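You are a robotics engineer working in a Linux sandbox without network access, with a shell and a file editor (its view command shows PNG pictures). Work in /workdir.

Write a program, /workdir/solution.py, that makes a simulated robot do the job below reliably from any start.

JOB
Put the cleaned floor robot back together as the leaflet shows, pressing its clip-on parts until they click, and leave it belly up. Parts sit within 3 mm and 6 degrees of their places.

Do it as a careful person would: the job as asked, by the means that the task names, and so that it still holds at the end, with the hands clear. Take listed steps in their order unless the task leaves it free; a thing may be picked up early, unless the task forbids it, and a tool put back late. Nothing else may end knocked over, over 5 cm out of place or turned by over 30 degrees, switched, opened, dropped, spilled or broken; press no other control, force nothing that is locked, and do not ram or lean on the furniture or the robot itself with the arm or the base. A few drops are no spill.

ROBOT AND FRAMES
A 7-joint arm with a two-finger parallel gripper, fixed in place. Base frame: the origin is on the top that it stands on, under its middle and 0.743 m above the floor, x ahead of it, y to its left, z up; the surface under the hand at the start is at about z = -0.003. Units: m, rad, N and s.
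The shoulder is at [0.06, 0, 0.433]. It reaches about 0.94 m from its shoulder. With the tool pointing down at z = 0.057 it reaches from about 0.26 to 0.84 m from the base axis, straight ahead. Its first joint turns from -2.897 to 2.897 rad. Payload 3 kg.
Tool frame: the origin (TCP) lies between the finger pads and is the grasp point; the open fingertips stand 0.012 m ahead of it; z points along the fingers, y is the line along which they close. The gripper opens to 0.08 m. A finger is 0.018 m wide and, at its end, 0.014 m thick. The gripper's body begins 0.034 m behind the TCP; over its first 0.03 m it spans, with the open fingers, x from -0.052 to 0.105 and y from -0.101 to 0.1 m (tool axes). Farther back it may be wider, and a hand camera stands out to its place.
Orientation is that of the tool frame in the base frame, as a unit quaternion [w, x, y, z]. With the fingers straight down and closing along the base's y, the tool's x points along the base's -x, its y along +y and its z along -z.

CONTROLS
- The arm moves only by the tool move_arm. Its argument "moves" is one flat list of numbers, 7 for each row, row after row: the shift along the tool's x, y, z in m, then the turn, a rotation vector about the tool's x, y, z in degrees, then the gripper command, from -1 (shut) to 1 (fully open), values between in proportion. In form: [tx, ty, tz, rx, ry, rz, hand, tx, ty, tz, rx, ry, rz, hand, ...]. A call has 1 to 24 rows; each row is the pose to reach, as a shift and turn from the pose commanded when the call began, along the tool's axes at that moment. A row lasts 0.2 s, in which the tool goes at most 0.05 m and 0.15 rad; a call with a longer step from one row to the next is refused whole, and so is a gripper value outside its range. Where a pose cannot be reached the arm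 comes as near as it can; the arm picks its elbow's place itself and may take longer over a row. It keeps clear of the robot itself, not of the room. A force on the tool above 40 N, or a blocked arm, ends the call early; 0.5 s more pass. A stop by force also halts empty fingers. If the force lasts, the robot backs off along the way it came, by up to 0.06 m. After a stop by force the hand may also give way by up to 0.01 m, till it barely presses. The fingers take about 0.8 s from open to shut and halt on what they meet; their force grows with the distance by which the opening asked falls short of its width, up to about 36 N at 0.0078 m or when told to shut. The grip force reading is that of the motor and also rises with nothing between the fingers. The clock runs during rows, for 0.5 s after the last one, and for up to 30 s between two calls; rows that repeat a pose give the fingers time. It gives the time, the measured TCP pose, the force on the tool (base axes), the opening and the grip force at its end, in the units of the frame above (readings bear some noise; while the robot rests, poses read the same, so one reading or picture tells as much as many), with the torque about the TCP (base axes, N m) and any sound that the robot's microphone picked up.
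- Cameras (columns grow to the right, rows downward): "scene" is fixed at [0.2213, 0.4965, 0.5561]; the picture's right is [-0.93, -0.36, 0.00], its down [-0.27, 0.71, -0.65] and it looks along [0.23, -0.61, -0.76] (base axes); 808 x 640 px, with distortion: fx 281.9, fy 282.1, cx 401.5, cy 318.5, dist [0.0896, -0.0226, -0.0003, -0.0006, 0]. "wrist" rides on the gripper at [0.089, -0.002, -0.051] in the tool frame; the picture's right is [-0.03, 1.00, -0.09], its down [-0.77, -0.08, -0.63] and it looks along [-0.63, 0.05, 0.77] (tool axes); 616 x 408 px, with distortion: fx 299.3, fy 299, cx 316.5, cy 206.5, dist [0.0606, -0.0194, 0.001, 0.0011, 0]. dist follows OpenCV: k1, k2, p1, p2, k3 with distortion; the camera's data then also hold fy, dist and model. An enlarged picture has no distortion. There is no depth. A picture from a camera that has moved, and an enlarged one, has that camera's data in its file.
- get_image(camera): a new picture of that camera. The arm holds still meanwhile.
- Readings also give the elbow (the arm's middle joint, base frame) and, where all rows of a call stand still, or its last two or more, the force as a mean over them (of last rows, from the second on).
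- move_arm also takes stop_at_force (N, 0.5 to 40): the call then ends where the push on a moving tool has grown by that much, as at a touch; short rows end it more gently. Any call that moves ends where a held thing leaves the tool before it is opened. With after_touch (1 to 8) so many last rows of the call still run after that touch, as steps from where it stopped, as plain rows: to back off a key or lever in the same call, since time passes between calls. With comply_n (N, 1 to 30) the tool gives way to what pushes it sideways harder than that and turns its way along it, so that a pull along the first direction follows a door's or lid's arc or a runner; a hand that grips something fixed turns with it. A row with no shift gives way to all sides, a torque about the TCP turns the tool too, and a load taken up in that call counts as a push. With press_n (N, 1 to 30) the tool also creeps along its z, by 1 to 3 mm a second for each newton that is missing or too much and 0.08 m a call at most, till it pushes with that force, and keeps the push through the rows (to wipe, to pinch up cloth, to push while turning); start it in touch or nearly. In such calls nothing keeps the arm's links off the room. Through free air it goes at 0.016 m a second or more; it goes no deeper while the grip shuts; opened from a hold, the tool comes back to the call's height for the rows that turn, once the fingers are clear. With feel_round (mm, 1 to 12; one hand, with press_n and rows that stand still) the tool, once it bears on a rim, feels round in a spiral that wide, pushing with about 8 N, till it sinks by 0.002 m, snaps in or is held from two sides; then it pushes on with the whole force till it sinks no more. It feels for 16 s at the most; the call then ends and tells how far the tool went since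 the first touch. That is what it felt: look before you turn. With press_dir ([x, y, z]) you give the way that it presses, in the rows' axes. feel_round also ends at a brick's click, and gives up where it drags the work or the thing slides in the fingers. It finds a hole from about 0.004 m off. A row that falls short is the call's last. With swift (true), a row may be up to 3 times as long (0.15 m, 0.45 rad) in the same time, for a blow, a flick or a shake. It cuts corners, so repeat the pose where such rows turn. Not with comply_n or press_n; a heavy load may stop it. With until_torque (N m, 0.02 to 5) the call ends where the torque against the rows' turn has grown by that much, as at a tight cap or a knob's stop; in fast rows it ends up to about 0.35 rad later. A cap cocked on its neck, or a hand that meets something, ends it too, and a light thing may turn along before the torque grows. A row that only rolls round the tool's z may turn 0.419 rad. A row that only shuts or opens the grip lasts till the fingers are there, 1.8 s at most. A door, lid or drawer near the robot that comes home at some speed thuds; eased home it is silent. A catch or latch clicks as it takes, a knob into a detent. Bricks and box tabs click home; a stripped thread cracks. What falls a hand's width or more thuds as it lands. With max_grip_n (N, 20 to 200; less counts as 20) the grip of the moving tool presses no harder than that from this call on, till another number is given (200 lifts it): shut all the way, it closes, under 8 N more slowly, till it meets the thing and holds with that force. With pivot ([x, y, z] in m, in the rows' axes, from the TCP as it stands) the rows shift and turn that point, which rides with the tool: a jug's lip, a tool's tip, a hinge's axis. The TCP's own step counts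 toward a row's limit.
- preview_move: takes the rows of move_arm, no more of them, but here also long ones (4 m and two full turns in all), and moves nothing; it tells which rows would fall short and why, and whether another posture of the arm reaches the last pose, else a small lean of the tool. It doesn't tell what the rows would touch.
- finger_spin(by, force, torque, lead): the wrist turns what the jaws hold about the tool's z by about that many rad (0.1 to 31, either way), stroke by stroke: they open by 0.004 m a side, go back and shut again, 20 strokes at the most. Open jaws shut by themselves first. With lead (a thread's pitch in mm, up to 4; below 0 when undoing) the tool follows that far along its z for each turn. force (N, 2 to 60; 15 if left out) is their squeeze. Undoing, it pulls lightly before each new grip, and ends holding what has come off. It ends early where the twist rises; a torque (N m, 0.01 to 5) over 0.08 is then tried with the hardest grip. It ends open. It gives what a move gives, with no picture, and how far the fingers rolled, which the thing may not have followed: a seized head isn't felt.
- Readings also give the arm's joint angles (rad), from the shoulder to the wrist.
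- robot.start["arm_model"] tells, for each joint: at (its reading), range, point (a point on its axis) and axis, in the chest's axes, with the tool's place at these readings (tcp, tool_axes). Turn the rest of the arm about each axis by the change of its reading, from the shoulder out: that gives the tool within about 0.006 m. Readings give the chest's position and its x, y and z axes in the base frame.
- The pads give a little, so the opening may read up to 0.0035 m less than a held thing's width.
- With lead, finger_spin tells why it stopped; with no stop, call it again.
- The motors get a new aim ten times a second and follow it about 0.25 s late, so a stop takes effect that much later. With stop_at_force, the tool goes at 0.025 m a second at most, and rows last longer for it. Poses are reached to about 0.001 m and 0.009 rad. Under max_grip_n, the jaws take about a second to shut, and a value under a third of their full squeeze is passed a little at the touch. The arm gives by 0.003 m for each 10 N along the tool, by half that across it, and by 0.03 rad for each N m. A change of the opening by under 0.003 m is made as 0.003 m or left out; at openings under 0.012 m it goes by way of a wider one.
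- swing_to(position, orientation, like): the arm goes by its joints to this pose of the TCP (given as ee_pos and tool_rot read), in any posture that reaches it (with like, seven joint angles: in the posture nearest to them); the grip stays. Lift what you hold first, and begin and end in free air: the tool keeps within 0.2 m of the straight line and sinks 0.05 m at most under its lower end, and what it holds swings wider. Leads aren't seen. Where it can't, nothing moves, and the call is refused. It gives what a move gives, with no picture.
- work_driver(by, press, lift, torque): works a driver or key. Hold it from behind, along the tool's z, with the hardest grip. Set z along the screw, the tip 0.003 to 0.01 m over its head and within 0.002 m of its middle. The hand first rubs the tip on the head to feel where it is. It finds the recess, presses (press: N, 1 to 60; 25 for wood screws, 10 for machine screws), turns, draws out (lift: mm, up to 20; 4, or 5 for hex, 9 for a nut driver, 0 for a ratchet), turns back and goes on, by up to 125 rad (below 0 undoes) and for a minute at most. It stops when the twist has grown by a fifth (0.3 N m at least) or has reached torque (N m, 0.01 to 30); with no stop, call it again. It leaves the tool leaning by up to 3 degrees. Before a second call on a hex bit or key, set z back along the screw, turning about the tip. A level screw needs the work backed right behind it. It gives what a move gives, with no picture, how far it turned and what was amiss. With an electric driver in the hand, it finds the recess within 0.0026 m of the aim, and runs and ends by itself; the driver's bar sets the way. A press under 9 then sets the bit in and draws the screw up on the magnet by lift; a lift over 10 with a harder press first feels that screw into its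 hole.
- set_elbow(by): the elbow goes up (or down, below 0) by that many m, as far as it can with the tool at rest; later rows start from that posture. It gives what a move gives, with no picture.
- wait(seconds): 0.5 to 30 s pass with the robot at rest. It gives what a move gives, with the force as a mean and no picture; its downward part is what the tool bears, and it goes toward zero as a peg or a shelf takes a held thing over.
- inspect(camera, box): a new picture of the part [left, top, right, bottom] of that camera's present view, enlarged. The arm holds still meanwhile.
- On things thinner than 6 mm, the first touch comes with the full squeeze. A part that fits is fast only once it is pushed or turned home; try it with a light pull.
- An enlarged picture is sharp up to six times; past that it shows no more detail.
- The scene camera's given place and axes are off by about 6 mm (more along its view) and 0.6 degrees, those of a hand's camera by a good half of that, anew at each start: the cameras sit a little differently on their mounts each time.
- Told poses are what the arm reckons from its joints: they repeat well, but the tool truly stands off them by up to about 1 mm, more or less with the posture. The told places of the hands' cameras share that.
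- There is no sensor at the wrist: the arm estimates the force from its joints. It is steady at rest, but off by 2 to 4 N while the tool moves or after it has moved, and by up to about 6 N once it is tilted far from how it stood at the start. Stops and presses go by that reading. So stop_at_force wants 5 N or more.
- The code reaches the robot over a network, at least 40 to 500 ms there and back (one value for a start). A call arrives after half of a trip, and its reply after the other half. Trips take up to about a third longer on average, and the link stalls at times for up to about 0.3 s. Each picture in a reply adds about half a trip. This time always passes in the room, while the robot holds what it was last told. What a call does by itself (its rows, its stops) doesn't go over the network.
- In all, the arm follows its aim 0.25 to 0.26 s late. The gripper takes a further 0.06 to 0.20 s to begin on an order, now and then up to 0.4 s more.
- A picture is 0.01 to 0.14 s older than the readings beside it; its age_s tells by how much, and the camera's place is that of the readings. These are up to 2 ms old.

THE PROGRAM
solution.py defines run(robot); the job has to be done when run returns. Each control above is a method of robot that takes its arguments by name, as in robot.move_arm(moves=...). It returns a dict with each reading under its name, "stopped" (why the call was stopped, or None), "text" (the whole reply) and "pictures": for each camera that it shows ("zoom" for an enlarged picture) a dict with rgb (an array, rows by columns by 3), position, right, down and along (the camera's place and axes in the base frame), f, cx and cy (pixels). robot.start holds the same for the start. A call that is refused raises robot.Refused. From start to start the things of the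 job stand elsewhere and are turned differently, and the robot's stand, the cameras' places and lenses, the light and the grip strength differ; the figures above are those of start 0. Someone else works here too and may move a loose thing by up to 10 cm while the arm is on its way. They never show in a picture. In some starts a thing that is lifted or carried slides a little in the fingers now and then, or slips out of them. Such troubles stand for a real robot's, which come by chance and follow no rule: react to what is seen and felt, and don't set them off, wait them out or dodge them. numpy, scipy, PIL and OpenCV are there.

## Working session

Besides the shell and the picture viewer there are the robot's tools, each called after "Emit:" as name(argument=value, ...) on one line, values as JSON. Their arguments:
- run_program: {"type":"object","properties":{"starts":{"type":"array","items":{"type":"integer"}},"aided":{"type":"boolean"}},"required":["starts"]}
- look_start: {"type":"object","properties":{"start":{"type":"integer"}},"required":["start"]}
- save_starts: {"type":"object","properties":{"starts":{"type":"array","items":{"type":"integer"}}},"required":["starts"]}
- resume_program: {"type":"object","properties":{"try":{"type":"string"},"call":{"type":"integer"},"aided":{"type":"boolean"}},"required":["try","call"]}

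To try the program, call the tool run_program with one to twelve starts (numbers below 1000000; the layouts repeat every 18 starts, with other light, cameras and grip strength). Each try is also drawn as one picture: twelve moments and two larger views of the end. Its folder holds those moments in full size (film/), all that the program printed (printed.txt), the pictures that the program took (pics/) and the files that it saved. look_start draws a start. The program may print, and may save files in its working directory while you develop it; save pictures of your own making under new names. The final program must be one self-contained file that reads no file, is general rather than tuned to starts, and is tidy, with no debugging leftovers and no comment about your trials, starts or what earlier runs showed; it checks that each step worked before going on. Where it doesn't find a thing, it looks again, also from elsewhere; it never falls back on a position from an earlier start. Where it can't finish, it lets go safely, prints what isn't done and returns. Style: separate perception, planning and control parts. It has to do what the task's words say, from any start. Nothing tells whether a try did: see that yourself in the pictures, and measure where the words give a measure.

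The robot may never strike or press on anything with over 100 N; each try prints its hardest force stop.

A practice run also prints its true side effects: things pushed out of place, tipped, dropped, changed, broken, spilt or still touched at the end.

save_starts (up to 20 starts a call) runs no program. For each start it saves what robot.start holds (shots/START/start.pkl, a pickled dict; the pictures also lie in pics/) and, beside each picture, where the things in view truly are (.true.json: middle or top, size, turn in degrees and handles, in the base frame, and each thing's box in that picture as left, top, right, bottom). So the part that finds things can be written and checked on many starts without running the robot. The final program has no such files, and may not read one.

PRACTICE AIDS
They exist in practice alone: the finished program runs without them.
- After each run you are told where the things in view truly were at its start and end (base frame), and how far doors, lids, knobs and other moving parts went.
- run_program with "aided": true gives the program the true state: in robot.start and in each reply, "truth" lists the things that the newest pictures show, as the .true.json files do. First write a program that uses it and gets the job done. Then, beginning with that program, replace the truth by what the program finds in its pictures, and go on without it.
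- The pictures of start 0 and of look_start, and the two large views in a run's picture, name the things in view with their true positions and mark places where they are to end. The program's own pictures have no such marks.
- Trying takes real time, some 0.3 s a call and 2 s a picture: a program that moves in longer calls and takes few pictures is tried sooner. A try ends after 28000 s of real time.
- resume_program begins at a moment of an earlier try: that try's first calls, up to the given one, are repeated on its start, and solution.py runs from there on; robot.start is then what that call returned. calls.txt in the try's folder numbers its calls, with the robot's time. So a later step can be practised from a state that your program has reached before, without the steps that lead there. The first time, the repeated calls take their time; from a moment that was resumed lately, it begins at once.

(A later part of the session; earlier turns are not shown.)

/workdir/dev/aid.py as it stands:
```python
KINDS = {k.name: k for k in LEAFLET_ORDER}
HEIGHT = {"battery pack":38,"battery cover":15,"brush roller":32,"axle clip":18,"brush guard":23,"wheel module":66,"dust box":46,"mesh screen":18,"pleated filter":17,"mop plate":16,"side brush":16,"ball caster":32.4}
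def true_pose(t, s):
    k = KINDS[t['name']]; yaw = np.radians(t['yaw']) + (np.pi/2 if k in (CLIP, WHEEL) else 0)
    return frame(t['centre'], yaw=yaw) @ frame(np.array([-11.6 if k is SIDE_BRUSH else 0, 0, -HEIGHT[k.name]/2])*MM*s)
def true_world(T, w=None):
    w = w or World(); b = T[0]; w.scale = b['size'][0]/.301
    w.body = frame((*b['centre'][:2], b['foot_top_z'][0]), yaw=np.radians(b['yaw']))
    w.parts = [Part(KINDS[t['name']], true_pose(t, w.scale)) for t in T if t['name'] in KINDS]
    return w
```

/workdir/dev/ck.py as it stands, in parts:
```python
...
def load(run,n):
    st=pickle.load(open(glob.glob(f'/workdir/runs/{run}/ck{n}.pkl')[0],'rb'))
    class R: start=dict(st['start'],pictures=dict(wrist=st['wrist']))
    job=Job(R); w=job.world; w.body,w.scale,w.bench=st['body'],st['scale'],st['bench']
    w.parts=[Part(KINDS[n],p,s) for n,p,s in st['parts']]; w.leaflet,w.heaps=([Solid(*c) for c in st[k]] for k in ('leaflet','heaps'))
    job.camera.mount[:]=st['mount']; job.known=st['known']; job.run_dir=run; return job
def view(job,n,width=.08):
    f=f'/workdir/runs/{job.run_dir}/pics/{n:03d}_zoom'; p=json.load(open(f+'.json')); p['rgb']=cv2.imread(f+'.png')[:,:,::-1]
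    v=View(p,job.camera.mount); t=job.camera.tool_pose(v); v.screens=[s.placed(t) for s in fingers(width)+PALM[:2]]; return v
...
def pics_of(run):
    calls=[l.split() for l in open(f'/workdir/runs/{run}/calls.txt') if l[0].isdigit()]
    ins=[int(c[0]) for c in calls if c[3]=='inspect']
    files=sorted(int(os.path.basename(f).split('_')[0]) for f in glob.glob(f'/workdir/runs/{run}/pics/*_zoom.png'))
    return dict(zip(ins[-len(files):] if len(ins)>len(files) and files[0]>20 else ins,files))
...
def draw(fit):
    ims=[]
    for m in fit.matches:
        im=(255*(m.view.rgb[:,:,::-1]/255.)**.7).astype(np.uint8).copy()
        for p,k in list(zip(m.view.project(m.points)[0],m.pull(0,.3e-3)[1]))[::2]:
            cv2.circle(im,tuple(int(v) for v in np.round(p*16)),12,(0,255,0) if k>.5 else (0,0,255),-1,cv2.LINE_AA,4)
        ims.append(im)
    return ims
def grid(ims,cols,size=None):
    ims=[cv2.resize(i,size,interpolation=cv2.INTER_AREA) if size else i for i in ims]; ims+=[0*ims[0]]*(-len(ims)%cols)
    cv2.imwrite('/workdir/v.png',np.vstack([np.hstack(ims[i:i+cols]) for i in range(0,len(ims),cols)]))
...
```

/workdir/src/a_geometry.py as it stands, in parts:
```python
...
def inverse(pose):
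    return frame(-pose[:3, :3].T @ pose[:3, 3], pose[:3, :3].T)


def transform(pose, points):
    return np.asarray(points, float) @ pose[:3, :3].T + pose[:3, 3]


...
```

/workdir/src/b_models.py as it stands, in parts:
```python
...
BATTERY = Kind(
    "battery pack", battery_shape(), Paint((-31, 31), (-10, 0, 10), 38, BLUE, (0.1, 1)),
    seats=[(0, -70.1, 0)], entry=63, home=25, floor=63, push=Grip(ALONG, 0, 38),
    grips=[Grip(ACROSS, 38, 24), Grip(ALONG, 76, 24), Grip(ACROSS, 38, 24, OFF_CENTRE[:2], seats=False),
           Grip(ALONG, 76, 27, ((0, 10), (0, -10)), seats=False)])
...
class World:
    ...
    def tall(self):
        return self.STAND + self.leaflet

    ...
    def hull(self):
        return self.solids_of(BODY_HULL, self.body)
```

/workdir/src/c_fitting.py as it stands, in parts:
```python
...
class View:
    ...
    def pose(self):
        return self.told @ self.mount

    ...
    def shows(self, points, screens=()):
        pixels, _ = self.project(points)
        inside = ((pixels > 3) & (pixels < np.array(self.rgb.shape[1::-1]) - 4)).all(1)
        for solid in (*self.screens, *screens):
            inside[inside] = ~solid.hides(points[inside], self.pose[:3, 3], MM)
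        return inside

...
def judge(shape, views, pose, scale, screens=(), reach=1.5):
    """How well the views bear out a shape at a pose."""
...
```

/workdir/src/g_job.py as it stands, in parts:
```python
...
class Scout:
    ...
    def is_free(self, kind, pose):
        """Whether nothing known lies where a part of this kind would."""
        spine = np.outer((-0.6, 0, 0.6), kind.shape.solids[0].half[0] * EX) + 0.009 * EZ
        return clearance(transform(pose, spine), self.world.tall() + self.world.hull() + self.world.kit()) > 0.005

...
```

Emit:
run_program(starts=[2,4,6,7,8,10,11,12,13,15,16,17], aided=true)

```text
start 2: the program ran to its end; ended at 1782 s after 1693 calls; force stops 0; side effects: none; picture: runs/025_start2/film.png
truly, at the start (base frame, m): floor robot body middle [0.42, -0.026, 0.036], turned -130.0 degrees; battery pack middle [0.156, -0.173, 0.017], turned 173.0 degrees; brush roller middle [0.619, 0.234, 0.014], turned -40.0 degrees; dust box middle [0.588, 0.428, 0.019], turned -107.0 degrees; mesh screen middle [0.343, -0.242, 0.008], turned 157.0 degrees; pleated filter middle [0.136, -0.349, 0.007], turned -6.0 degrees; battery cover middle [0.04, -0.258, 0.006], turned -11.0 degrees; brush guard middle [0.764, 0.128, 0.009], turned -33.0 degrees; axle clip middle [0.651, 0.386, 0.0], turned -155.0 degrees; wheel module middle [0.52, 0.16, 0.03], turned -152.0 degrees; side brush middle [0.454, 0.261, 0.007], turned 11.0 degrees; axle clip middle [0.387, 0.364, 0.0], turned 176.0 degrees; wheel module middle [0.267, -0.168, 0.03], turned 56.0 degrees; side brush middle [0.219, -0.244, 0.007], turned -161.0 degrees; ball caster middle [0.604, 0.331, 0.015], turned 112.0 degrees; mop plate middle [0.34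, -0.441, 0.005], turned -60.0 degrees
truly, at the end (base frame, m): floor robot body middle [0.42, -0.026, 0.036], turned -130.0 degrees; brush roller middle [0.619, 0.234, 0.014], turned -40.0 degrees; dust box middle [0.588, 0.428, 0.019], turned -107.0 degrees; mesh screen middle [0.343, -0.242, 0.008], turned 157.0 degrees; pleated filter middle [0.136, -0.349, 0.007], turned -6.0 degrees; battery cover middle [0.37, 0.017, 0.066], turned -130.0 degrees; brush guard middle [0.764, 0.128, 0.009], turned -33.0 degrees; axle clip middle [0.651, 0.386, 0.0], turned -155.0 degrees; wheel module middle [0.52, 0.16, 0.03], turned -152.0 degrees; side brush middle [0.454, 0.261, 0.007], turned 11.0 degrees; axle clip middle [0.387, 0.364, 0.0], turned 176.0 degrees; wheel module middle [0.267, -0.168, 0.03], turned 56.0 degrees; side brush middle [0.219, -0.244, 0.007], turned -161.0 degrees; ball caster middle [0.604, 0.331, 0.015], turned 112.0 degrees; mop plate middle [0.34, -0.441, 0.005], turned -60.0 degrees; service mat middle [0.414, -0.016, -0.002], turned -127.0 degrees
brush roller: it is nowhere to be seen
brush roller: it is nowhere to be seen
brush roller: it is nowhere to be seen
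brush roller: it is nowhere to be seen
brush roller: it is nowhere to be seen
brush roller: it is nowhere to be seen
brush roller: it is nowhere to be seen
brush roller: it is nowhere to be seen
Stopped: the brush roller cannot be fitted.
Not fitted: brush roller, axle clip, brush guard, wheel module, dust box, mesh screen, pleated filter, mop plate, side brush, ball caster

start 4: the program ran to its end; ended at 1105 s after 1289 calls; force stops 0; side effects: none; picture: runs/025_start4/film.png
truly, at the start (base frame, m): floor robot body middle [0.48, 0.014, 0.042], turned -132.0 degrees; battery pack middle [0.235, -0.089, 0.023], turned 41.0 degrees; brush roller middle [0.824, 0.273, 0.02], turned -127.0 degrees; dust box middle [0.631, 0.422, 0.027], turned 8.0 degrees; mesh screen middle [0.378, -0.193, 0.013], turned -138.0 degrees; pleated filter middle [0.22, -0.321, 0.012], turned -43.0 degrees; battery cover middle [0.097, -0.224, 0.011], turned -25.0 degrees; brush guard middle [0.85, 0.08, 0.013], turned 123.0 degrees; axle clip middle [0.651, 0.222, 0.013], turned -80.0 degrees; wheel module middle [0.607, 0.168, 0.037], turned 22.0 degrees; side brush middle [0.547, 0.313, 0.012], turned 33.0 degrees; axle clip middle [0.745, 0.367, 0.013], turned -69.0 degrees; wheel module middle [0.339, -0.127, 0.037], turned -144.0 degrees; side brush middle [0.269, -0.18, 0.012], turned 116.0 degrees; ball caster middle [0.455, 0.355, 0.012], turned 34.0 degrees; mop plate middle [0.358, -0.335, 0.012], turned 60.0 degrees
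truly, at the end (base frame, m): floor robot body middle [0.48, 0.014, 0.042], turned -132.0 degrees; battery pack middle [0.235, -0.089, 0.023], turned 41.0 degrees; brush roller middle [0.824, 0.273, 0.02], turned -127.0 degrees; dust box middle [0.631, 0.422, 0.027], turned 8.0 degrees; mesh screen middle [0.378, -0.193, 0.013], turned -138.0 degrees; pleated filter middle [0.22, -0.321, 0.012], turned -43.0 degrees; battery cover middle [0.097, -0.224, 0.011], turned -25.0 degrees; brush guard middle [0.85, 0.08, 0.013], turned 123.0 degrees; axle clip middle [0.651, 0.222, 0.013], turned -80.0 degrees; wheel module middle [0.607, 0.168, 0.037], turned 22.0 degrees; side brush middle [0.547, 0.313, 0.012], turned 33.0 degrees; axle clip middle [0.745, 0.367, 0.013], turned -69.0 degrees; wheel module middle [0.339, -0.127, 0.037], turned -144.0 degrees; side brush middle [0.269, -0.18, 0.012], turned 116.0 degrees; ball caster middle [0.455, 0.355, 0.012], turned 34.0 degrees; mop plate middle [0.358, -0.335, 0.012], turned 60.0 degrees
battery pack: it is nowhere to be seen
battery pack: it is nowhere to be seen
battery pack: it is nowhere to be seen
battery pack: it is nowhere to be seen
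battery pack: it is nowhere to be seen
battery pack: it is nowhere to be seen
battery pack: it is nowhere to be seen
battery pack: it is nowhere to be seen
Stopped: the battery pack cannot be fitted.
Not fitted: battery pack, battery cover, brush roller, axle clip, brush guard, wheel module, dust box, mesh screen, pleated filter, mop plate, side brush, ball caster

start 6: the program ran to its end; ended at 812 s after 498 calls; force stops 1, the hardest at 40 N; side effects: none; picture: runs/025_start6/film.png
truly, at the start (base frame, m): floor robot body middle [0.364, 0.072, 0.038], turned -94.0 degrees; battery pack middle [0.235, -0.134, 0.019], turned 81.0 degrees; brush roller middle [0.484, 0.505, 0.015], turned 78.0 degrees; dust box middle [0.265, 0.493, 0.023], turned -134.0 degrees; mesh screen middle [0.427, -0.153, 0.009], turned 83.0 degrees; pleated filter middle [0.39, -0.304, 0.008], turned -66.0 degrees; battery cover middle [0.191, -0.352, 0.007], turned -131.0 degrees; brush guard middle [0.597, 0.42, 0.008], turned -97.0 degrees; axle clip middle [0.363, 0.558, 0.001], turned -138.0 degrees; wheel module middle [0.369, 0.257, 0.032], turned 92.0 degrees; side brush middle [0.329, 0.327, 0.008], turned -50.0 degrees; axle clip middle [0.354, 0.486, 0.009], turned -51.0 degrees; wheel module middle [0.34, -0.131, 0.032], turned 85.0 degrees; side brush middle [0.322, -0.212, 0.008], turned 119.0 degrees; ball caster middle [0.329, 0.413, 0.016], turned -122.0 degrees; mop plate middle [0.498, -0.239, 0.008], turned -90.0 degrees
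truly, at the end (base frame, m): floor robot body middle [0.365, 0.072, 0.038], turned -94.0 degrees; brush roller middle [0.377, 0.071, 0.054], turned -94.0 degrees; dust box middle [0.445, 0.067, 0.052], turned -94.0 degrees; pleated filter middle [0.445, 0.067, 0.076], turned 86.0 degrees; battery cover middle [0.297, 0.077, 0.069], turned -94.0 degrees; brush guard middle [0.377, 0.071, 0.073], turned -94.0 degrees; axle clip middle [0.37, -0.019, 0.068], turned -94.0 degrees; wheel module middle [0.368, -0.051, 0.054], turned -94.0 degrees; side brush middle [0.262, 0.19, 0.074], turned 146.0 degrees; axle clip middle [0.383, 0.162, 0.068], turned -94.0 degrees; wheel module middle [0.385, 0.194, 0.054], turned 86.0 degrees; side brush middle [0.267, -0.02, 0.074], turned 26.0 degrees; ball caster middle [0.242, 0.081, 0.069], turned -25.0 degrees; mop plate middle [0.49, 0.064, 0.072], turned -94.0 degrees; service mat middle [0.364, 0.072, -0.001], turned -94.0 degrees; leaflet middle [0.671, 0.091, 0.125], turned -96.0 degrees
mop plate: the fingers met something
mop plate: the fingers met something
All parts are home.

start 7: the program ran to its end; ended at 832 s after 493 calls; force stops 0; side effects: none; picture: runs/025_start7/film.png
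truly, at the start (base frame, m): floor robot body middle [0.403, 0.101, 0.037], turned -96.0 degrees; battery pack middle [0.22, -0.104, 0.018], turned -126.0 degrees; brush roller middle [0.538, 0.516, 0.015], turned -81.0 degrees; dust box middle [0.335, 0.496, 0.022], turned -157.0 degrees; mesh screen middle [0.422, -0.119, 0.009], turned 51.0 degrees; pleated filter middle [0.363, -0.259, 0.008], turned -12.0 degrees; battery cover middle [0.189, -0.284, 0.007], turned 19.0 degrees; brush guard middle [0.639, 0.437, 0.011], turned 118.0 degrees; axle clip middle [0.337, 0.557, 0.009], turned 35.0 degrees; wheel module middle [0.44, 0.296, 0.032], turned -112.0 degrees; side brush middle [0.315, 0.362, 0.008], turned -172.0 degrees; axle clip middle [0.466, 0.594, 0.001], turned 1.0 degrees; wheel module middle [0.341, -0.097, 0.032], turned 87.0 degrees; side brush middle [0.314, -0.184, 0.008], turned -49.0 degrees; ball caster middle [0.436, 0.361, 0.016], turned 44.0 degrees; mop plate middle [0.468, -0.267, 0.008], turned -83.0 degrees
truly, at the end (base frame, m): floor robot body middle [0.404, 0.101, 0.037], turned -96.0 degrees; brush roller middle [0.416, 0.101, 0.054], turned -96.0 degrees; dust box middle [0.482, 0.092, 0.051], turned -96.0 degrees; pleated filter middle [0.482, 0.092, 0.076], turned 84.0 degrees; battery cover middle [0.337, 0.108, 0.068], turned -96.0 degrees; brush guard middle [0.415, 0.1, 0.072], turned 84.0 degrees; axle clip middle [0.424, 0.188, 0.067], turned 84.0 degrees; wheel module middle [0.428, 0.22, 0.053], turned -96.0 degrees; side brush middle [0.292, -0.002, 0.073], turned -96.0 degrees; axle clip middle [0.406, 0.011, 0.067], turned 84.0 degrees; wheel module middle [0.402, -0.02, 0.053], turned -96.0 degrees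; side brush middle [0.325, 0.219, 0.073], turned 24.0 degrees; ball caster middle [0.283, 0.114, 0.068], turned 158.0 degrees; mop plate middle [0.527, 0.088, 0.071], turned -96.0 degrees; service mat middle [0.392, 0.109, -0.001], turned -103.0 degrees; leaflet middle [0.72, 0.119, 0.125], turned -103.0 degrees
battery pack: it has moved
All parts are home.

start 8: the program ran to its end; ended at 2111 s after 1613 calls; force stops 0; side effects: none; picture: runs/025_start8/film.png
truly, at the start (base frame, m): floor robot body middle [0.38, 0.065, 0.043], turned -87.0 degrees; battery pack middle [0.236, -0.21, 0.024], turned -132.0 degrees; brush roller middle [0.431, 0.41, 0.021], turned -95.0 degrees; dust box middle [0.381, 0.564, 0.025], turned -155.0 degrees; mesh screen middle [0.422, -0.184, 0.014], turned 76.0 degrees; pleated filter middle [0.377, -0.371, 0.014], turned 152.0 degrees; battery cover middle [0.228, -0.332, 0.013], turned -132.0 degrees; brush guard middle [0.563, 0.441, 0.017], turned -125.0 degrees; axle clip middle [0.275, 0.455, 0.014], turned 62.0 degrees; wheel module middle [0.367, 0.267, 0.038], turned 116.0 degrees; side brush middle [0.258, 0.324, 0.013], turned -146.0 degrees; axle clip middle [0.264, 0.404, 0.014], turned 111.0 degrees; wheel module middle [0.337, -0.13, 0.038], turned 77.0 degrees; side brush middle [0.32, -0.218, 0.013], turned 144.0 degrees; ball caster middle [0.147, 0.356, 0.013], turned -103.0 degrees; mop plate middle [0.505, -0.246, 0.013], turned 103.0 degrees
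truly, at the end (base frame, m): floor robot body middle [0.379, 0.065, 0.043], turned -87.0 degrees; brush roller middle [0.391, 0.066, 0.061], turned -87.0 degrees; dust box middle [0.461, 0.07, 0.058], turned -87.0 degrees; mesh screen middle [0.46, 0.07, 0.065], turned 93.0 degrees; pleated filter middle [0.377, -0.371, 0.014], turned 152.0 degrees; battery cover middle [0.31, 0.061, 0.075], turned -86.0 degrees; brush guard middle [0.391, 0.066, 0.079], turned -87.0 degrees; axle clip middle [0.386, 0.158, 0.074], turned 93.0 degrees; wheel module middle [0.384, 0.191, 0.06], turned 93.0 degrees; side brush middle [0.258, 0.324, 0.013], turned -146.0 degrees; axle clip middle [0.397, -0.027, 0.074], turned -87.0 degrees; wheel module middle [0.399, -0.06, 0.06], turned 93.0 degrees; side brush middle [0.32, -0.218, 0.013], turned 144.0 degrees; ball caster middle [0.147, 0.356, 0.013], turned -103.0 degrees; mop plate middle [0.506, -0.246, 0.013], turned 103.0 degrees; service mat middle [0.368, 0.077, 0.004], turned -95.0 degrees
mesh screen: it does not go home
mesh screen: it is nowhere to be seen
mesh screen: it is nowhere to be seen
mesh screen: it is nowhere to be seen
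mesh screen: it is nowhere to be seen
mesh screen: it is nowhere to be seen
mesh screen: it is nowhere to be seen
mesh screen: it is nowhere to be seen
Stopped: the mesh screen cannot be fitted.
Not fitted: mesh screen, pleated filter, mop plate, side brush, ball caster

start 10: the program ran to its end; ended at 1096 s after 605 calls; force stops 1, the hardest at 40 N; side effects: none; picture: runs/025_start10/film.png
truly, at the start (base frame, m): floor robot body middle [0.343, 0.214, 0.039], turned -79.0 degrees; battery pack middle [0.244, -0.005, 0.02], turned 90.0 degrees; brush roller middle [0.334, 0.585, 0.017], turned -87.0 degrees; dust box middle [0.175, 0.647, 0.024], turned 173.0 degrees; mesh screen middle [0.429, -0.018, 0.01], turned 98.0 degrees; pleated filter middle [0.403, -0.209, 0.009], turned -40.0 degrees; battery cover middle [0.22, -0.208, 0.008], turned 63.0 degrees; brush guard middle [0.48, 0.609, 0.012], turned -90.0 degrees; axle clip middle [0.23, 0.515, 0.01], turned 31.0 degrees; wheel module middle [0.312, 0.427, 0.034], turned 113.0 degrees; side brush middle [0.168, 0.442, 0.009], turned -63.0 degrees; axle clip middle [0.047, 0.463, 0.002], turned 27.0 degrees; wheel module middle [0.346, 0.01, 0.034], turned 97.0 degrees; side brush middle [0.362, -0.094, 0.009], turned 27.0 degrees; ball caster middle [0.271, 0.576, 0.017], turned 7.0 degrees; mop plate middle [0.507, -0.074, 0.009], turned 106.0 degrees
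truly, at the end (base frame, m): floor robot body middle [0.344, 0.214, 0.039], turned -79.0 degrees; brush roller middle [0.355, 0.217, 0.056], turned -79.0 degrees; dust box middle [0.424, 0.23, 0.054], turned -79.0 degrees; pleated filter middle [0.424, 0.229, 0.079], turned 101.0 degrees; battery cover middle [0.275, 0.202, 0.071], turned 101.0 degrees; brush guard middle [0.355, 0.217, 0.075], turned -79.0 degrees; axle clip middle [0.372, 0.126, 0.07], turned 101.0 degrees; wheel module middle [0.332, 0.34, 0.056], turned 101.0 degrees; side brush middle [0.231, 0.308, 0.077], turned 40.0 degrees; axle clip middle [0.338, 0.307, 0.07], turned 101.0 degrees; wheel module middle [0.379, 0.093, 0.056], turned 101.0 degrees; side brush middle [0.251, 0.094, 0.076], turned 160.0 degrees; ball caster middle [0.22, 0.191, 0.071], turned 90.0 degrees; mop plate middle [0.47, 0.238, 0.075], turned 101.0 degrees; service mat middle [0.338, 0.218, 0.0], turned -85.0 degrees; leaflet middle [0.664, 0.306, 0.126], turned -85.0 degrees
battery pack: the arm refuses the way
battery pack: the arm refuses the way
battery pack: the arm refuses the way
battery pack: the arm refuses the way
battery pack: the arm refuses the way
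side brush: the jaws did not shut on it
All parts are home.

start 11: the program ran to its end; ended at 769 s after 474 calls; force stops 0; side effects: none; picture: runs/025_start11/film.png
truly, at the start (base frame, m): floor robot body middle [0.374, 0.09, 0.04], turned -88.0 degrees; battery pack middle [0.243, -0.143, 0.021], turned 104.0 degrees; brush roller middle [0.408, 0.406, 0.018], turned -92.0 degrees; dust box middle [0.245, 0.472, 0.025], turned -140.0 degrees; mesh screen middle [0.44, -0.165, 0.011], turned 72.0 degrees; pleated filter middle [0.366, -0.336, 0.01], turned -147.0 degrees; battery cover middle [0.199, -0.352, 0.009], turned 21.0 degrees; brush guard middle [0.511, 0.425, 0.013], turned 79.0 degrees; axle clip middle [0.154, 0.321, 0.003], turned -91.0 degrees; wheel module middle [0.354, 0.282, 0.034], turned 99.0 degrees; side brush middle [0.239, 0.337, 0.01], turned 64.0 degrees; axle clip middle [0.355, 0.541, 0.003], turned 111.0 degrees; wheel module middle [0.347, -0.125, 0.034], turned 85.0 degrees; side brush middle [0.335, -0.194, 0.01], turned 159.0 degrees; ball caster middle [0.259, 0.409, 0.018], turned -134.0 degrees; mop plate middle [0.499, -0.264, 0.01], turned 88.0 degrees
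truly, at the end (base frame, m): floor robot body middle [0.374, 0.09, 0.04], turned -88.0 degrees; brush roller middle [0.386, 0.092, 0.057], turned -88.0 degrees; dust box middle [0.454, 0.093, 0.054], turned -88.0 degrees; pleated filter middle [0.454, 0.093, 0.079], turned -88.0 degrees; battery cover middle [0.306, 0.088, 0.071], turned -88.0 degrees; brush guard middle [0.386, 0.091, 0.075], turned 92.0 degrees; axle clip middle [0.383, 0.181, 0.07], turned 92.0 degrees; wheel module middle [0.382, 0.214, 0.056], turned 92.0 degrees; side brush middle [0.27, 0.181, 0.076], turned -88.0 degrees; axle clip middle [0.389, 0.0, 0.07], turned -89.0 degrees; wheel module middle [0.39, -0.032, 0.056], turned 92.0 degrees; side brush middle [0.286, -0.013, 0.076], turned 32.0 degrees; ball caster middle [0.25, 0.086, 0.071], turned -23.0 degrees; mop plate middle [0.5, 0.094, 0.075], turned -88.0 degrees; service mat middle [0.368, 0.075, 0.001], turned -92.0 degrees; leaflet middle [0.684, 0.084, 0.127], turned -90.0 degrees
battery pack: it has moved
All parts are home.

start 12: the program ran to its end; ended at 1099 s after 1270 calls; force stops 0; side effects: none; picture: runs/025_start12/film.png
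truly, at the start (base frame, m): floor robot body middle [0.47, 0.052, 0.044], turned -125.0 degrees; battery pack middle [0.182, -0.138, 0.025], turned 70.0 degrees; brush roller middle [0.681, 0.297, 0.022], turned -126.0 degrees; dust box middle [0.643, 0.47, 0.029], turned -91.0 degrees; mesh screen middle [0.382, -0.192, 0.015], turned 37.0 degrees; pleated filter middle [0.295, -0.302, 0.015], turned -127.0 degrees; battery cover middle [0.172, -0.262, 0.014], turned -45.0 degrees; brush guard middle [0.814, 0.213, 0.017], turned -163.0 degrees; axle clip middle [0.583, 0.323, 0.015], turned 14.0 degrees; wheel module middle [0.559, 0.219, 0.039], turned 61.0 degrees; side brush middle [0.482, 0.333, 0.014], turned 43.0 degrees; axle clip middle [0.563, 0.385, 0.015], turned 169.0 degrees; wheel module middle [0.32, -0.091, 0.039], turned 29.0 degrees; ball caster middle [0.494, 0.397, 0.022], turned 10.0 degrees; mop plate middle [0.392, -0.294, 0.014], turned 48.0 degrees; orange t-shirt middle [0.321, -0.61, 0.042], its own corners (two of the hem, then the upper outer ends) [[0.289, -0.673, 0.0], [0.411, -0.501, 0.007], [0.402, -0.603, 0.0], [0.371, -0.628, -0.001]], the middle of its top edge [0.42, -0.597, 0.0], 14% lying open
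truly, at the end (base frame, m): floor robot body middle [0.47, 0.052, 0.044], turned -125.0 degrees; battery pack middle [0.182, -0.138, 0.025], turned 70.0 degrees; brush roller middle [0.681, 0.297, 0.022], turned -126.0 degrees; dust box middle [0.643, 0.47, 0.029], turned -91.0 degrees; mesh screen middle [0.382, -0.192, 0.015], turned 37.0 degrees; pleated filter middle [0.295, -0.302, 0.015], turned -127.0 degrees; battery cover middle [0.172, -0.262, 0.014], turned -45.0 degrees; brush guard middle [0.814, 0.213, 0.017], turned -163.0 degrees; axle clip middle [0.583, 0.323, 0.015], turned 14.0 degrees; wheel module middle [0.559, 0.219, 0.039], turned 61.0 degrees; side brush middle [0.482, 0.333, 0.014], turned 43.0 degrees; axle clip middle [0.563, 0.385, 0.015], turned 169.0 degrees; wheel module middle [0.32, -0.091, 0.039], turned 29.0 degrees; ball caster middle [0.494, 0.397, 0.022], turned 10.0 degrees; mop plate middle [0.392, -0.294, 0.014], turned 48.0 degrees; service mat middle [0.457, 0.046, 0.005], turned -126.0 degrees
battery pack: it is nowhere to be seen
battery pack: it is nowhere to be seen
battery pack: it is nowhere to be seen
battery pack: it is nowhere to be seen
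battery pack: it is nowhere to be seen
battery pack: it is nowhere to be seen
battery pack: it is nowhere to be seen
battery pack: it is nowhere to be seen
Stopped: the battery pack cannot be fitted.
Not fitted: battery pack, battery cover, brush roller, axle clip, brush guard, wheel module, dust box, mesh screen, pleated filter, mop plate, side brush, ball caster

start 13: the program ran to its end; ended at 3272 s after 2438 calls; force stops 0; side effects: none; picture: runs/025_start13/film.png
truly, at the start (base frame, m): floor robot body middle [0.361, 0.072, 0.039], turned -80.0 degrees; battery pack middle [0.251, -0.222, 0.021], turned -180.0 degrees; brush roller middle [0.374, 0.386, 0.019], turned -89.0 degrees; dust box middle [0.207, 0.404, 0.025], turned -67.0 degrees; mesh screen middle [0.426, -0.141, 0.012], turned -119.0 degrees; pleated filter middle [0.363, -0.337, 0.012], turned -98.0 degrees; battery cover middle [0.237, -0.344, 0.011], turned 69.0 degrees; brush guard middle [0.498, 0.401, 0.015], turned 6.0 degrees; axle clip middle [0.291, 0.395, 0.012], turned 101.0 degrees; wheel module middle [0.341, 0.27, 0.034], turned -111.0 degrees; side brush middle [0.194, 0.282, 0.011], turned -164.0 degrees; axle clip middle [0.034, 0.356, 0.005], turned -6.0 degrees; wheel module middle [0.356, -0.121, 0.034], turned 105.0 degrees; side brush middle [0.342, -0.205, 0.011], turned 7.0 degrees; ball caster middle [0.244, 0.536, 0.012], turned -97.0 degrees; mop plate middle [0.5, -0.276, 0.011], turned -66.0 degrees
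truly, at the end (base frame, m): floor robot body middle [0.362, 0.073, 0.039], turned -80.0 degrees; brush roller middle [0.373, 0.076, 0.056], turned -80.0 degrees; dust box middle [0.436, 0.086, 0.053], turned -80.0 degrees; pleated filter middle [0.436, 0.086, 0.076], turned 100.0 degrees; battery cover middle [0.298, 0.061, 0.069], turned 100.0 degrees; brush guard middle [0.372, 0.075, 0.073], turned -80.0 degrees; axle clip middle [0.388, -0.01, 0.068], turned -80.0 degrees; wheel module middle [0.351, 0.189, 0.055], turned -80.0 degrees; side brush middle [0.338, 0.164, 0.075], turned 1.0 degrees; axle clip middle [0.357, 0.159, 0.068], turned 100.0 degrees; wheel module middle [0.393, -0.04, 0.055], turned 100.0 degrees; side brush middle [0.287, -0.053, 0.074], turned -80.0 degrees; ball caster middle [0.244, 0.536, 0.012], turned -97.0 degrees; mop plate middle [0.479, 0.094, 0.072], turned 100.0 degrees; leaflet middle [0.655, 0.112, 0.129], turned -87.0 degrees; service mat middle [0.354, 0.071, 0.003], turned -89.0 degrees
axle clip: the jaws did not shut on it
side brush: it slipped out of the fingers
side brush: the jaws did not shut on it
side brush: it slipped out of the fingers
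side brush: it slipped out of the fingers
side brush: it is nowhere to be seen
side brush: it is nowhere to be seen
side brush: it is nowhere to be seen
side brush: it is nowhere to be seen
side brush: it is nowhere to be seen
side brush: it is nowhere to be seen
side brush: it is nowhere to be seen
side brush: it is nowhere to be seen
side brush: it is nowhere to be seen
side brush: it is nowhere to be seen
side brush: it is nowhere to be seen
Stopped: the side brush cannot be fitted.
Not fitted: side brush, ball caster

start 15: the program ran to its end; ended at 886 s after 613 calls; force stops 0; side effects: none; picture: runs/025_start15/film.png
truly, at the start (base frame, m): floor robot body middle [0.344, 0.298, 0.039], turned -92.0 degrees; battery pack middle [0.202, 0.072, 0.02], turned 1.0 degrees; brush roller middle [0.408, 0.613, 0.016], turned 148.0 degrees; dust box middle [0.222, 0.767, 0.022], turned -135.0 degrees; mesh screen middle [0.404, 0.056, 0.01], turned 91.0 degrees; pleated filter middle [0.348, -0.177, 0.006], turned -153.0 degrees; battery cover middle [0.219, -0.136, 0.008], turned -50.0 degrees; brush guard middle [0.512, 0.688, 0.012], turned 74.0 degrees; axle clip middle [0.214, 0.653, 0.01], turned -151.0 degrees; wheel module middle [0.335, 0.501, 0.033], turned 132.0 degrees; side brush middle [0.061, 0.529, 0.001], turned -26.0 degrees; axle clip middle [0.308, 0.726, 0.01], turned -54.0 degrees; wheel module middle [0.328, 0.103, 0.033], turned -98.0 degrees; side brush middle [0.332, 0.018, 0.009], turned 177.0 degrees; ball caster middle [0.316, 0.625, 0.017], turned -14.0 degrees; mop plate middle [0.486, -0.092, 0.009], turned 20.0 degrees
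truly, at the end (base frame, m): floor robot body middle [0.345, 0.299, 0.039], turned -92.0 degrees; brush roller middle [0.357, 0.3, 0.056], turned -92.0 degrees; dust box middle [0.426, 0.296, 0.053], turned -92.0 degrees; pleated filter middle [0.426, 0.296, 0.078], turned -92.0 degrees; battery cover middle [0.277, 0.302, 0.07], turned -92.0 degrees; brush guard middle [0.357, 0.299, 0.074], turned -92.0 degrees; axle clip middle [0.36, 0.39, 0.069], turned -92.0 degrees; wheel module middle [0.361, 0.422, 0.055], turned 88.0 degrees; side brush middle [0.23, 0.203, 0.076], turned 148.0 degrees; axle clip middle [0.353, 0.208, 0.069], turned -92.0 degrees; wheel module middle [0.352, 0.176, 0.055], turned 88.0 degrees; side brush middle [0.247, 0.397, 0.076], turned -92.0 degrees; ball caster middle [0.221, 0.304, 0.07], turned -26.0 degrees; mop plate middle [0.471, 0.295, 0.074], turned 88.0 degrees; service mat middle [0.345, 0.299, 0.0], turned -92.0 degrees; leaflet middle [0.668, 0.317, 0.126], turned -93.0 degrees
brush guard: the arm refuses the way
All parts are home.

start 16: the program ran to its end; ended at 710 s after 442 calls; force stops 0; side effects: none; picture: runs/025_start16/film.png
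truly, at the start (base frame, m): floor robot body middle [0.361, 0.077, 0.039], turned -86.0 degrees; battery pack middle [0.259, -0.152, 0.021], turned 95.0 degrees; brush roller middle [0.411, 0.307, 0.019], turned -174.0 degrees; dust box middle [0.187, 0.455, 0.025], turned -65.0 degrees; mesh screen middle [0.445, -0.182, 0.012], turned 111.0 degrees; pleated filter middle [0.463, -0.384, 0.008], turned -157.0 degrees; battery cover middle [0.281, -0.361, 0.011], turned -85.0 degrees; brush guard middle [0.437, 0.445, 0.014], turned 141.0 degrees; axle clip middle [0.174, 0.352, 0.012], turned -152.0 degrees; wheel module middle [0.346, 0.248, 0.034], turned 86.0 degrees; side brush middle [0.263, 0.312, 0.011], turned -178.0 degrees; axle clip middle [0.264, 0.406, 0.012], turned 180.0 degrees; wheel module middle [0.38, -0.109, 0.034], turned 104.0 degrees; side brush middle [0.371, -0.255, 0.011], turned -123.0 degrees; ball caster middle [0.055, 0.284, 0.011], turned 108.0 degrees; mop plate middle [0.515, -0.224, 0.011], turned -91.0 degrees
truly, at the end (base frame, m): floor robot body middle [0.361, 0.077, 0.039], turned -86.0 degrees; brush roller middle [0.372, 0.078, 0.055], turned -86.0 degrees; dust box middle [0.437, 0.083, 0.053], turned -86.0 degrees; pleated filter middle [0.438, 0.082, 0.076], turned -86.0 degrees; battery cover middle [0.297, 0.073, 0.069], turned -86.0 degrees; brush guard middle [0.372, 0.078, 0.073], turned 94.0 degrees; axle clip middle [0.378, -0.008, 0.068], turned 94.0 degrees; wheel module middle [0.364, 0.194, 0.055], turned 94.0 degrees; side brush middle [0.249, 0.175, 0.074], turned 154.0 degrees; axle clip middle [0.366, 0.164, 0.068], turned -86.0 degrees; wheel module middle [0.381, -0.038, 0.055], turned 94.0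 degrees; side brush middle [0.263, -0.025, 0.074], turned 154.0 degrees; ball caster middle [0.244, 0.069, 0.069], turned 9.0 degrees; mop plate middle [0.48, 0.086, 0.072], turned 94.0 degrees; service mat middle [0.358, 0.06, 0.003], turned -84.0 degrees; leaflet middle [0.686, 0.147, 0.129], turned -84.0 degrees
pleated filter: it has moved
All parts are home.

start 17: the program ran to its end; ended at 787 s after 541 calls; force stops 0; side effects: none; picture: runs/025_start17/film.png
truly, at the start (base frame, m): floor robot body middle [0.474, 0.015, 0.041], turned -133.0 degrees; battery pack middle [0.111, -0.171, 0.022], turned 13.0 degrees; brush roller middle [0.729, 0.241, 0.019], turned -133.0 degrees; dust box middle [0.674, 0.411, 0.026], turned -56.0 degrees; mesh screen middle [0.377, -0.211, 0.012], turned -169.0 degrees; pleated filter middle [0.257, -0.309, 0.011], turned 68.0 degrees; battery cover middle [0.094, -0.266, 0.009], turned -28.0 degrees; brush guard middle [0.782, 0.197, 0.014], turned 45.0 degrees; axle clip middle [0.605, 0.401, 0.012], turned 110.0 degrees; wheel module middle [0.616, 0.172, 0.036], turned -157.0 degrees; side brush middle [0.571, 0.298, 0.011], turned -83.0 degrees; axle clip middle [0.452, 0.324, 0.004], turned 170.0 degrees; wheel module middle [0.343, -0.124, 0.036], turned -125.0 degrees; side brush middle [0.239, -0.181, 0.011], turned 48.0 degrees; ball caster middle [0.545, 0.381, 0.015], turned 123.0 degrees; mop plate middle [0.337, -0.329, 0.011], turned -132.0 degrees
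truly, at the end (base frame, m): floor robot body middle [0.474, 0.015, 0.041], turned -133.0 degrees; brush roller middle [0.483, 0.007, 0.059], turned -133.0 degrees; dust box middle [0.534, -0.041, 0.056], turned -133.0 degrees; pleated filter middle [0.534, -0.041, 0.081], turned -133.0 degrees; battery cover middle [0.423, 0.063, 0.073], turned 47.0 degrees; brush guard middle [0.483, 0.007, 0.077], turned 47.0 degrees; axle clip middle [0.547, 0.074, 0.072], turned 47.0 degrees; wheel module middle [0.569, 0.098, 0.058], turned -133.0 degrees; side brush middle [0.321, 0.019, 0.079], turned 106.0 degrees; axle clip middle [0.419, -0.061, 0.072], turned -133.0 degrees; wheel module middle [0.397, -0.085, 0.058], turned -133.0 degrees; side brush middle [0.465, 0.156, 0.079], turned -133.0 degrees; ball caster middle [0.382, 0.102, 0.073], turned 27.0 degrees; mop plate middle [0.568, -0.073, 0.077], turned 47.0 degrees; service mat middle [0.474, 0.015, 0.002], turned -133.0 degrees; leaflet middle [0.733, -0.18, 0.127], turned -136.0 degrees
All parts are home.
```

```bash
cd /workdir; ./lg 025_start4 . 150 | head -50; echo; ./lg 025_start12 . 150 | head -30
```

```text
7 4: body 0.927 1 1.01 
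39 26: calibrated 0.937 0.995 <-2.2 6.2 9.1|-0.3 -0.1 -0.1> <480.0 14.4 4.1|0 0 -132.3> 20 
44 33: spotted battery cover 0.957 {-2.6 -0.1 -2.5|-1 t2} 
44 33: spotted wheel module 0.855 {-0.9 0.5 -2.0|-1 t1} 
44 33: spotted mesh screen 0.968 {-0.4 -0.1 -2.1|-0 t1} 
44 33: spotted pleated filter 0.907 {-2.7 -2.3 -6.8|1 t6} 
44 33: spotted mop plate 0.952 {0.6 -2.1 -1.7|-1 t8} 
44 33: spotted side brush 0.953 {0.4 -0.4 -2.9|-0 t2} 
50 44: spotted axle clip 0.937 {0.5 0.3 -2.8|-1 t1} 
50 44: spotted axle clip 0.96 {0.5 0.3 -3.0|2 t2} 
50 44: spotted side brush 0.931 {0 0.9 -3.0|-0 t1} 
50 44: spotted dust box 0.919 {-0.5 1.5 0.2|0 t2} 
55 52: spotted brush roller 0.937 {-0.4 -0.7 0.7|-180 t1} 
55 52: spotted brush guard 0.919 {1.9 -0.4 0.6|0 t4} 
55 52: spotted wheel module 0.948 {1.2 1.1 -2.8|-0 t0} 
57 58: examined ball caster 0.845 0.845 1 {-0.1 0.8 0.2|-2 t0}  #1
89 86: surveyed 14 19 
89 86: ---- checkpoint 
233 209: TROUBLE battery pack it is nowhere to be seen 
239 217: relocated 0.939 <-0.1 -0.1 0|0 0 0>  #2
239 217: ---- checkpoint 
383 336: TROUBLE battery pack it is nowhere to be seen 
389 343: relocated 0.932 <0.1 0.1 0.1|0 0 0>  #3
389 343: ---- checkpoint 
533 462: TROUBLE battery pack it is nowhere to be seen 
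539 470: relocated 0.938 <0 0.1 -0.1|0 0 0>  #4
539 470: ---- checkpoint 
683 590: TROUBLE battery pack it is nowhere to be seen 
689 597: relocated 0.939 <0 -0.2 0.2|0 0 0>  #5
689 597: ---- checkpoint 
833 716: TROUBLE battery pack it is nowhere to be seen 
839 722: relocated 0.943 <-0.1 0 -0.1|0 0 0>  #6
839 722: ---- checkpoint 
983 841: TROUBLE battery pack it is nowhere to be seen 
989 849: relocated 0.942 <0.2 0.2 0|0 0 0>  #7
989 849: ---- checkpoint 
1133 970: TROUBLE battery pack it is nowhere to be seen 
1139 977: relocated 0.94 <0.1 -0.1 0.1|0 0 0>  #8
1139 977: ---- checkpoint 
1283 1098: TROUBLE battery pack it is nowhere to be seen 
1289 1104: relocated 0.918 <-0.1 -0.1 -0.2|0 0 0>  #9
1289 1104: ---- checkpoint 
1289 1104: GAVE UP the battery pack cannot be fitted 
1289 1104: real time 1792 cpu 228.5 

7 4: body 0.943 1 1 
39 28: calibrated 0.942 0.984 <-0.1 -1.0 5.0|-0.5 -0.4 0.2> <470.2 51.7 6.7|0 0 -125.1> 20 
44 35: spotted battery cover 0.96 {-0.6 -1.4 -2.0|0 t1} 
44 35: spotted wheel module 0.921 {0.1 -0.3 -1.8|-0 t1} 
44 35: spotted mesh screen 0.987 {-0.1 -0.2 -0.1|-0 t1} 
44 35: spotted pleated filter 0.951 {0.3 0 0.2|-0 t0} 
44 35: spotted mop plate 0.884 {0.4 -2.8 -0.6|0 t8} 
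50 47: spotted brush roller 0.862 {-0.1 -1.4 -0.1|179 t0} 
50 47: spotted axle clip 0.989 {0.7 1.8 -3.3|0 t6} 
50 47: spotted axle clip 0.935 {-0.5 -0.8 -2.9|1 t4} 
50 47: spotted brush guard 0.893 {-3.1 3.6 -6.3|0 t4} 
50 47: spotted side brush 0.934 {-1.8 0.3 -3.4|-0 t2} 
50 47: spotted ball caster 0.941 {-1.1 -0.4 -3.7|3 t2} 
50 47: spotted dust box 0.86 {-0.5 1.8 -5.1|1 t1} 
57 61: examined wheel module 0.976 0.984 1 {0.2 -0.1 -0.3|-0 t0}  #1
83 87: spotted side brush 0.906 {0.8 1.1 -3.0|-0 t4} 
88 91: surveyed 14 16 
88 91: ---- checkpoint 
229 207: TROUBLE battery pack it is nowhere to be seen 
235 213: relocated 0.917 <0.1 -0.2 0|0 0 0>  #2
235 213: ---- checkpoint 
376 331: TROUBLE battery pack it is nowhere to be seen 
382 339: relocated 0.913 <-0.1 0.2 0|0 0 0>  #3
382 339: ---- checkpoint 
523 457: TROUBLE battery pack it is nowhere to be seen 
529 465: relocated 0.915 <0.2 -0.2 -0.1|0 0 0>  #4
529 465: ---- checkpoint 
671 581: TROUBLE battery pack it is nowhere to be seen 
677 588: relocated 0.909 <-0.1 0 0|0 0 0>  #5
677 588: ---- checkpoint 
```

```bash
cd /workdir && python3 - <<'E'
exec(open('dev/ck.py').read())
ims=[]
for run,n in (('025_start4',89),('025_start12',88)):
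    job=load(run,n); w=job.world; pm=pics_of(run)
    t=[t for t in job.known if t['name']=='battery pack'][0]; p=true_pose(t,w.scale); pts=transform(p,BATTERY.shape.samples[::10,:3]*w.scale)
    print(run,job.scout.is_free(BATTERY,p),(inverse(w.body)@p)[:3,3]); c=0
    for k in pm:
        if k>n: break
        v=view(job,pm[k]); s=v.shows(pts).mean()
        if s>.5:
            f=judge(BATTERY.shape,[v],p,w.scale,w.tall()+w.hull())
            print(k,v.pose[:3,3],round(s,2),v.shows(pts,w.tall()+w.hull()).mean().round(2),round(f.support,2),round(f.in_sight,2))
            if k>39 and c<3: c+=1; ims.append((draw(f) or [v.rgb[:,:,::-1]])[0])
grid(ims,3,(600,400))
E
```

```text
025_start4 True [ 0.241 -0.111 -0.   ]
39 [0.566 0.01  0.221] 0.97 0.74 0.7 0.68
025_start12 True [ 0.321 -0.127 -0.001]Traceback (most recent call last):
  File "<stdin>", line 14, in <module>
  File "<string>", line 48, in grid
IndexError: list index out of range
```

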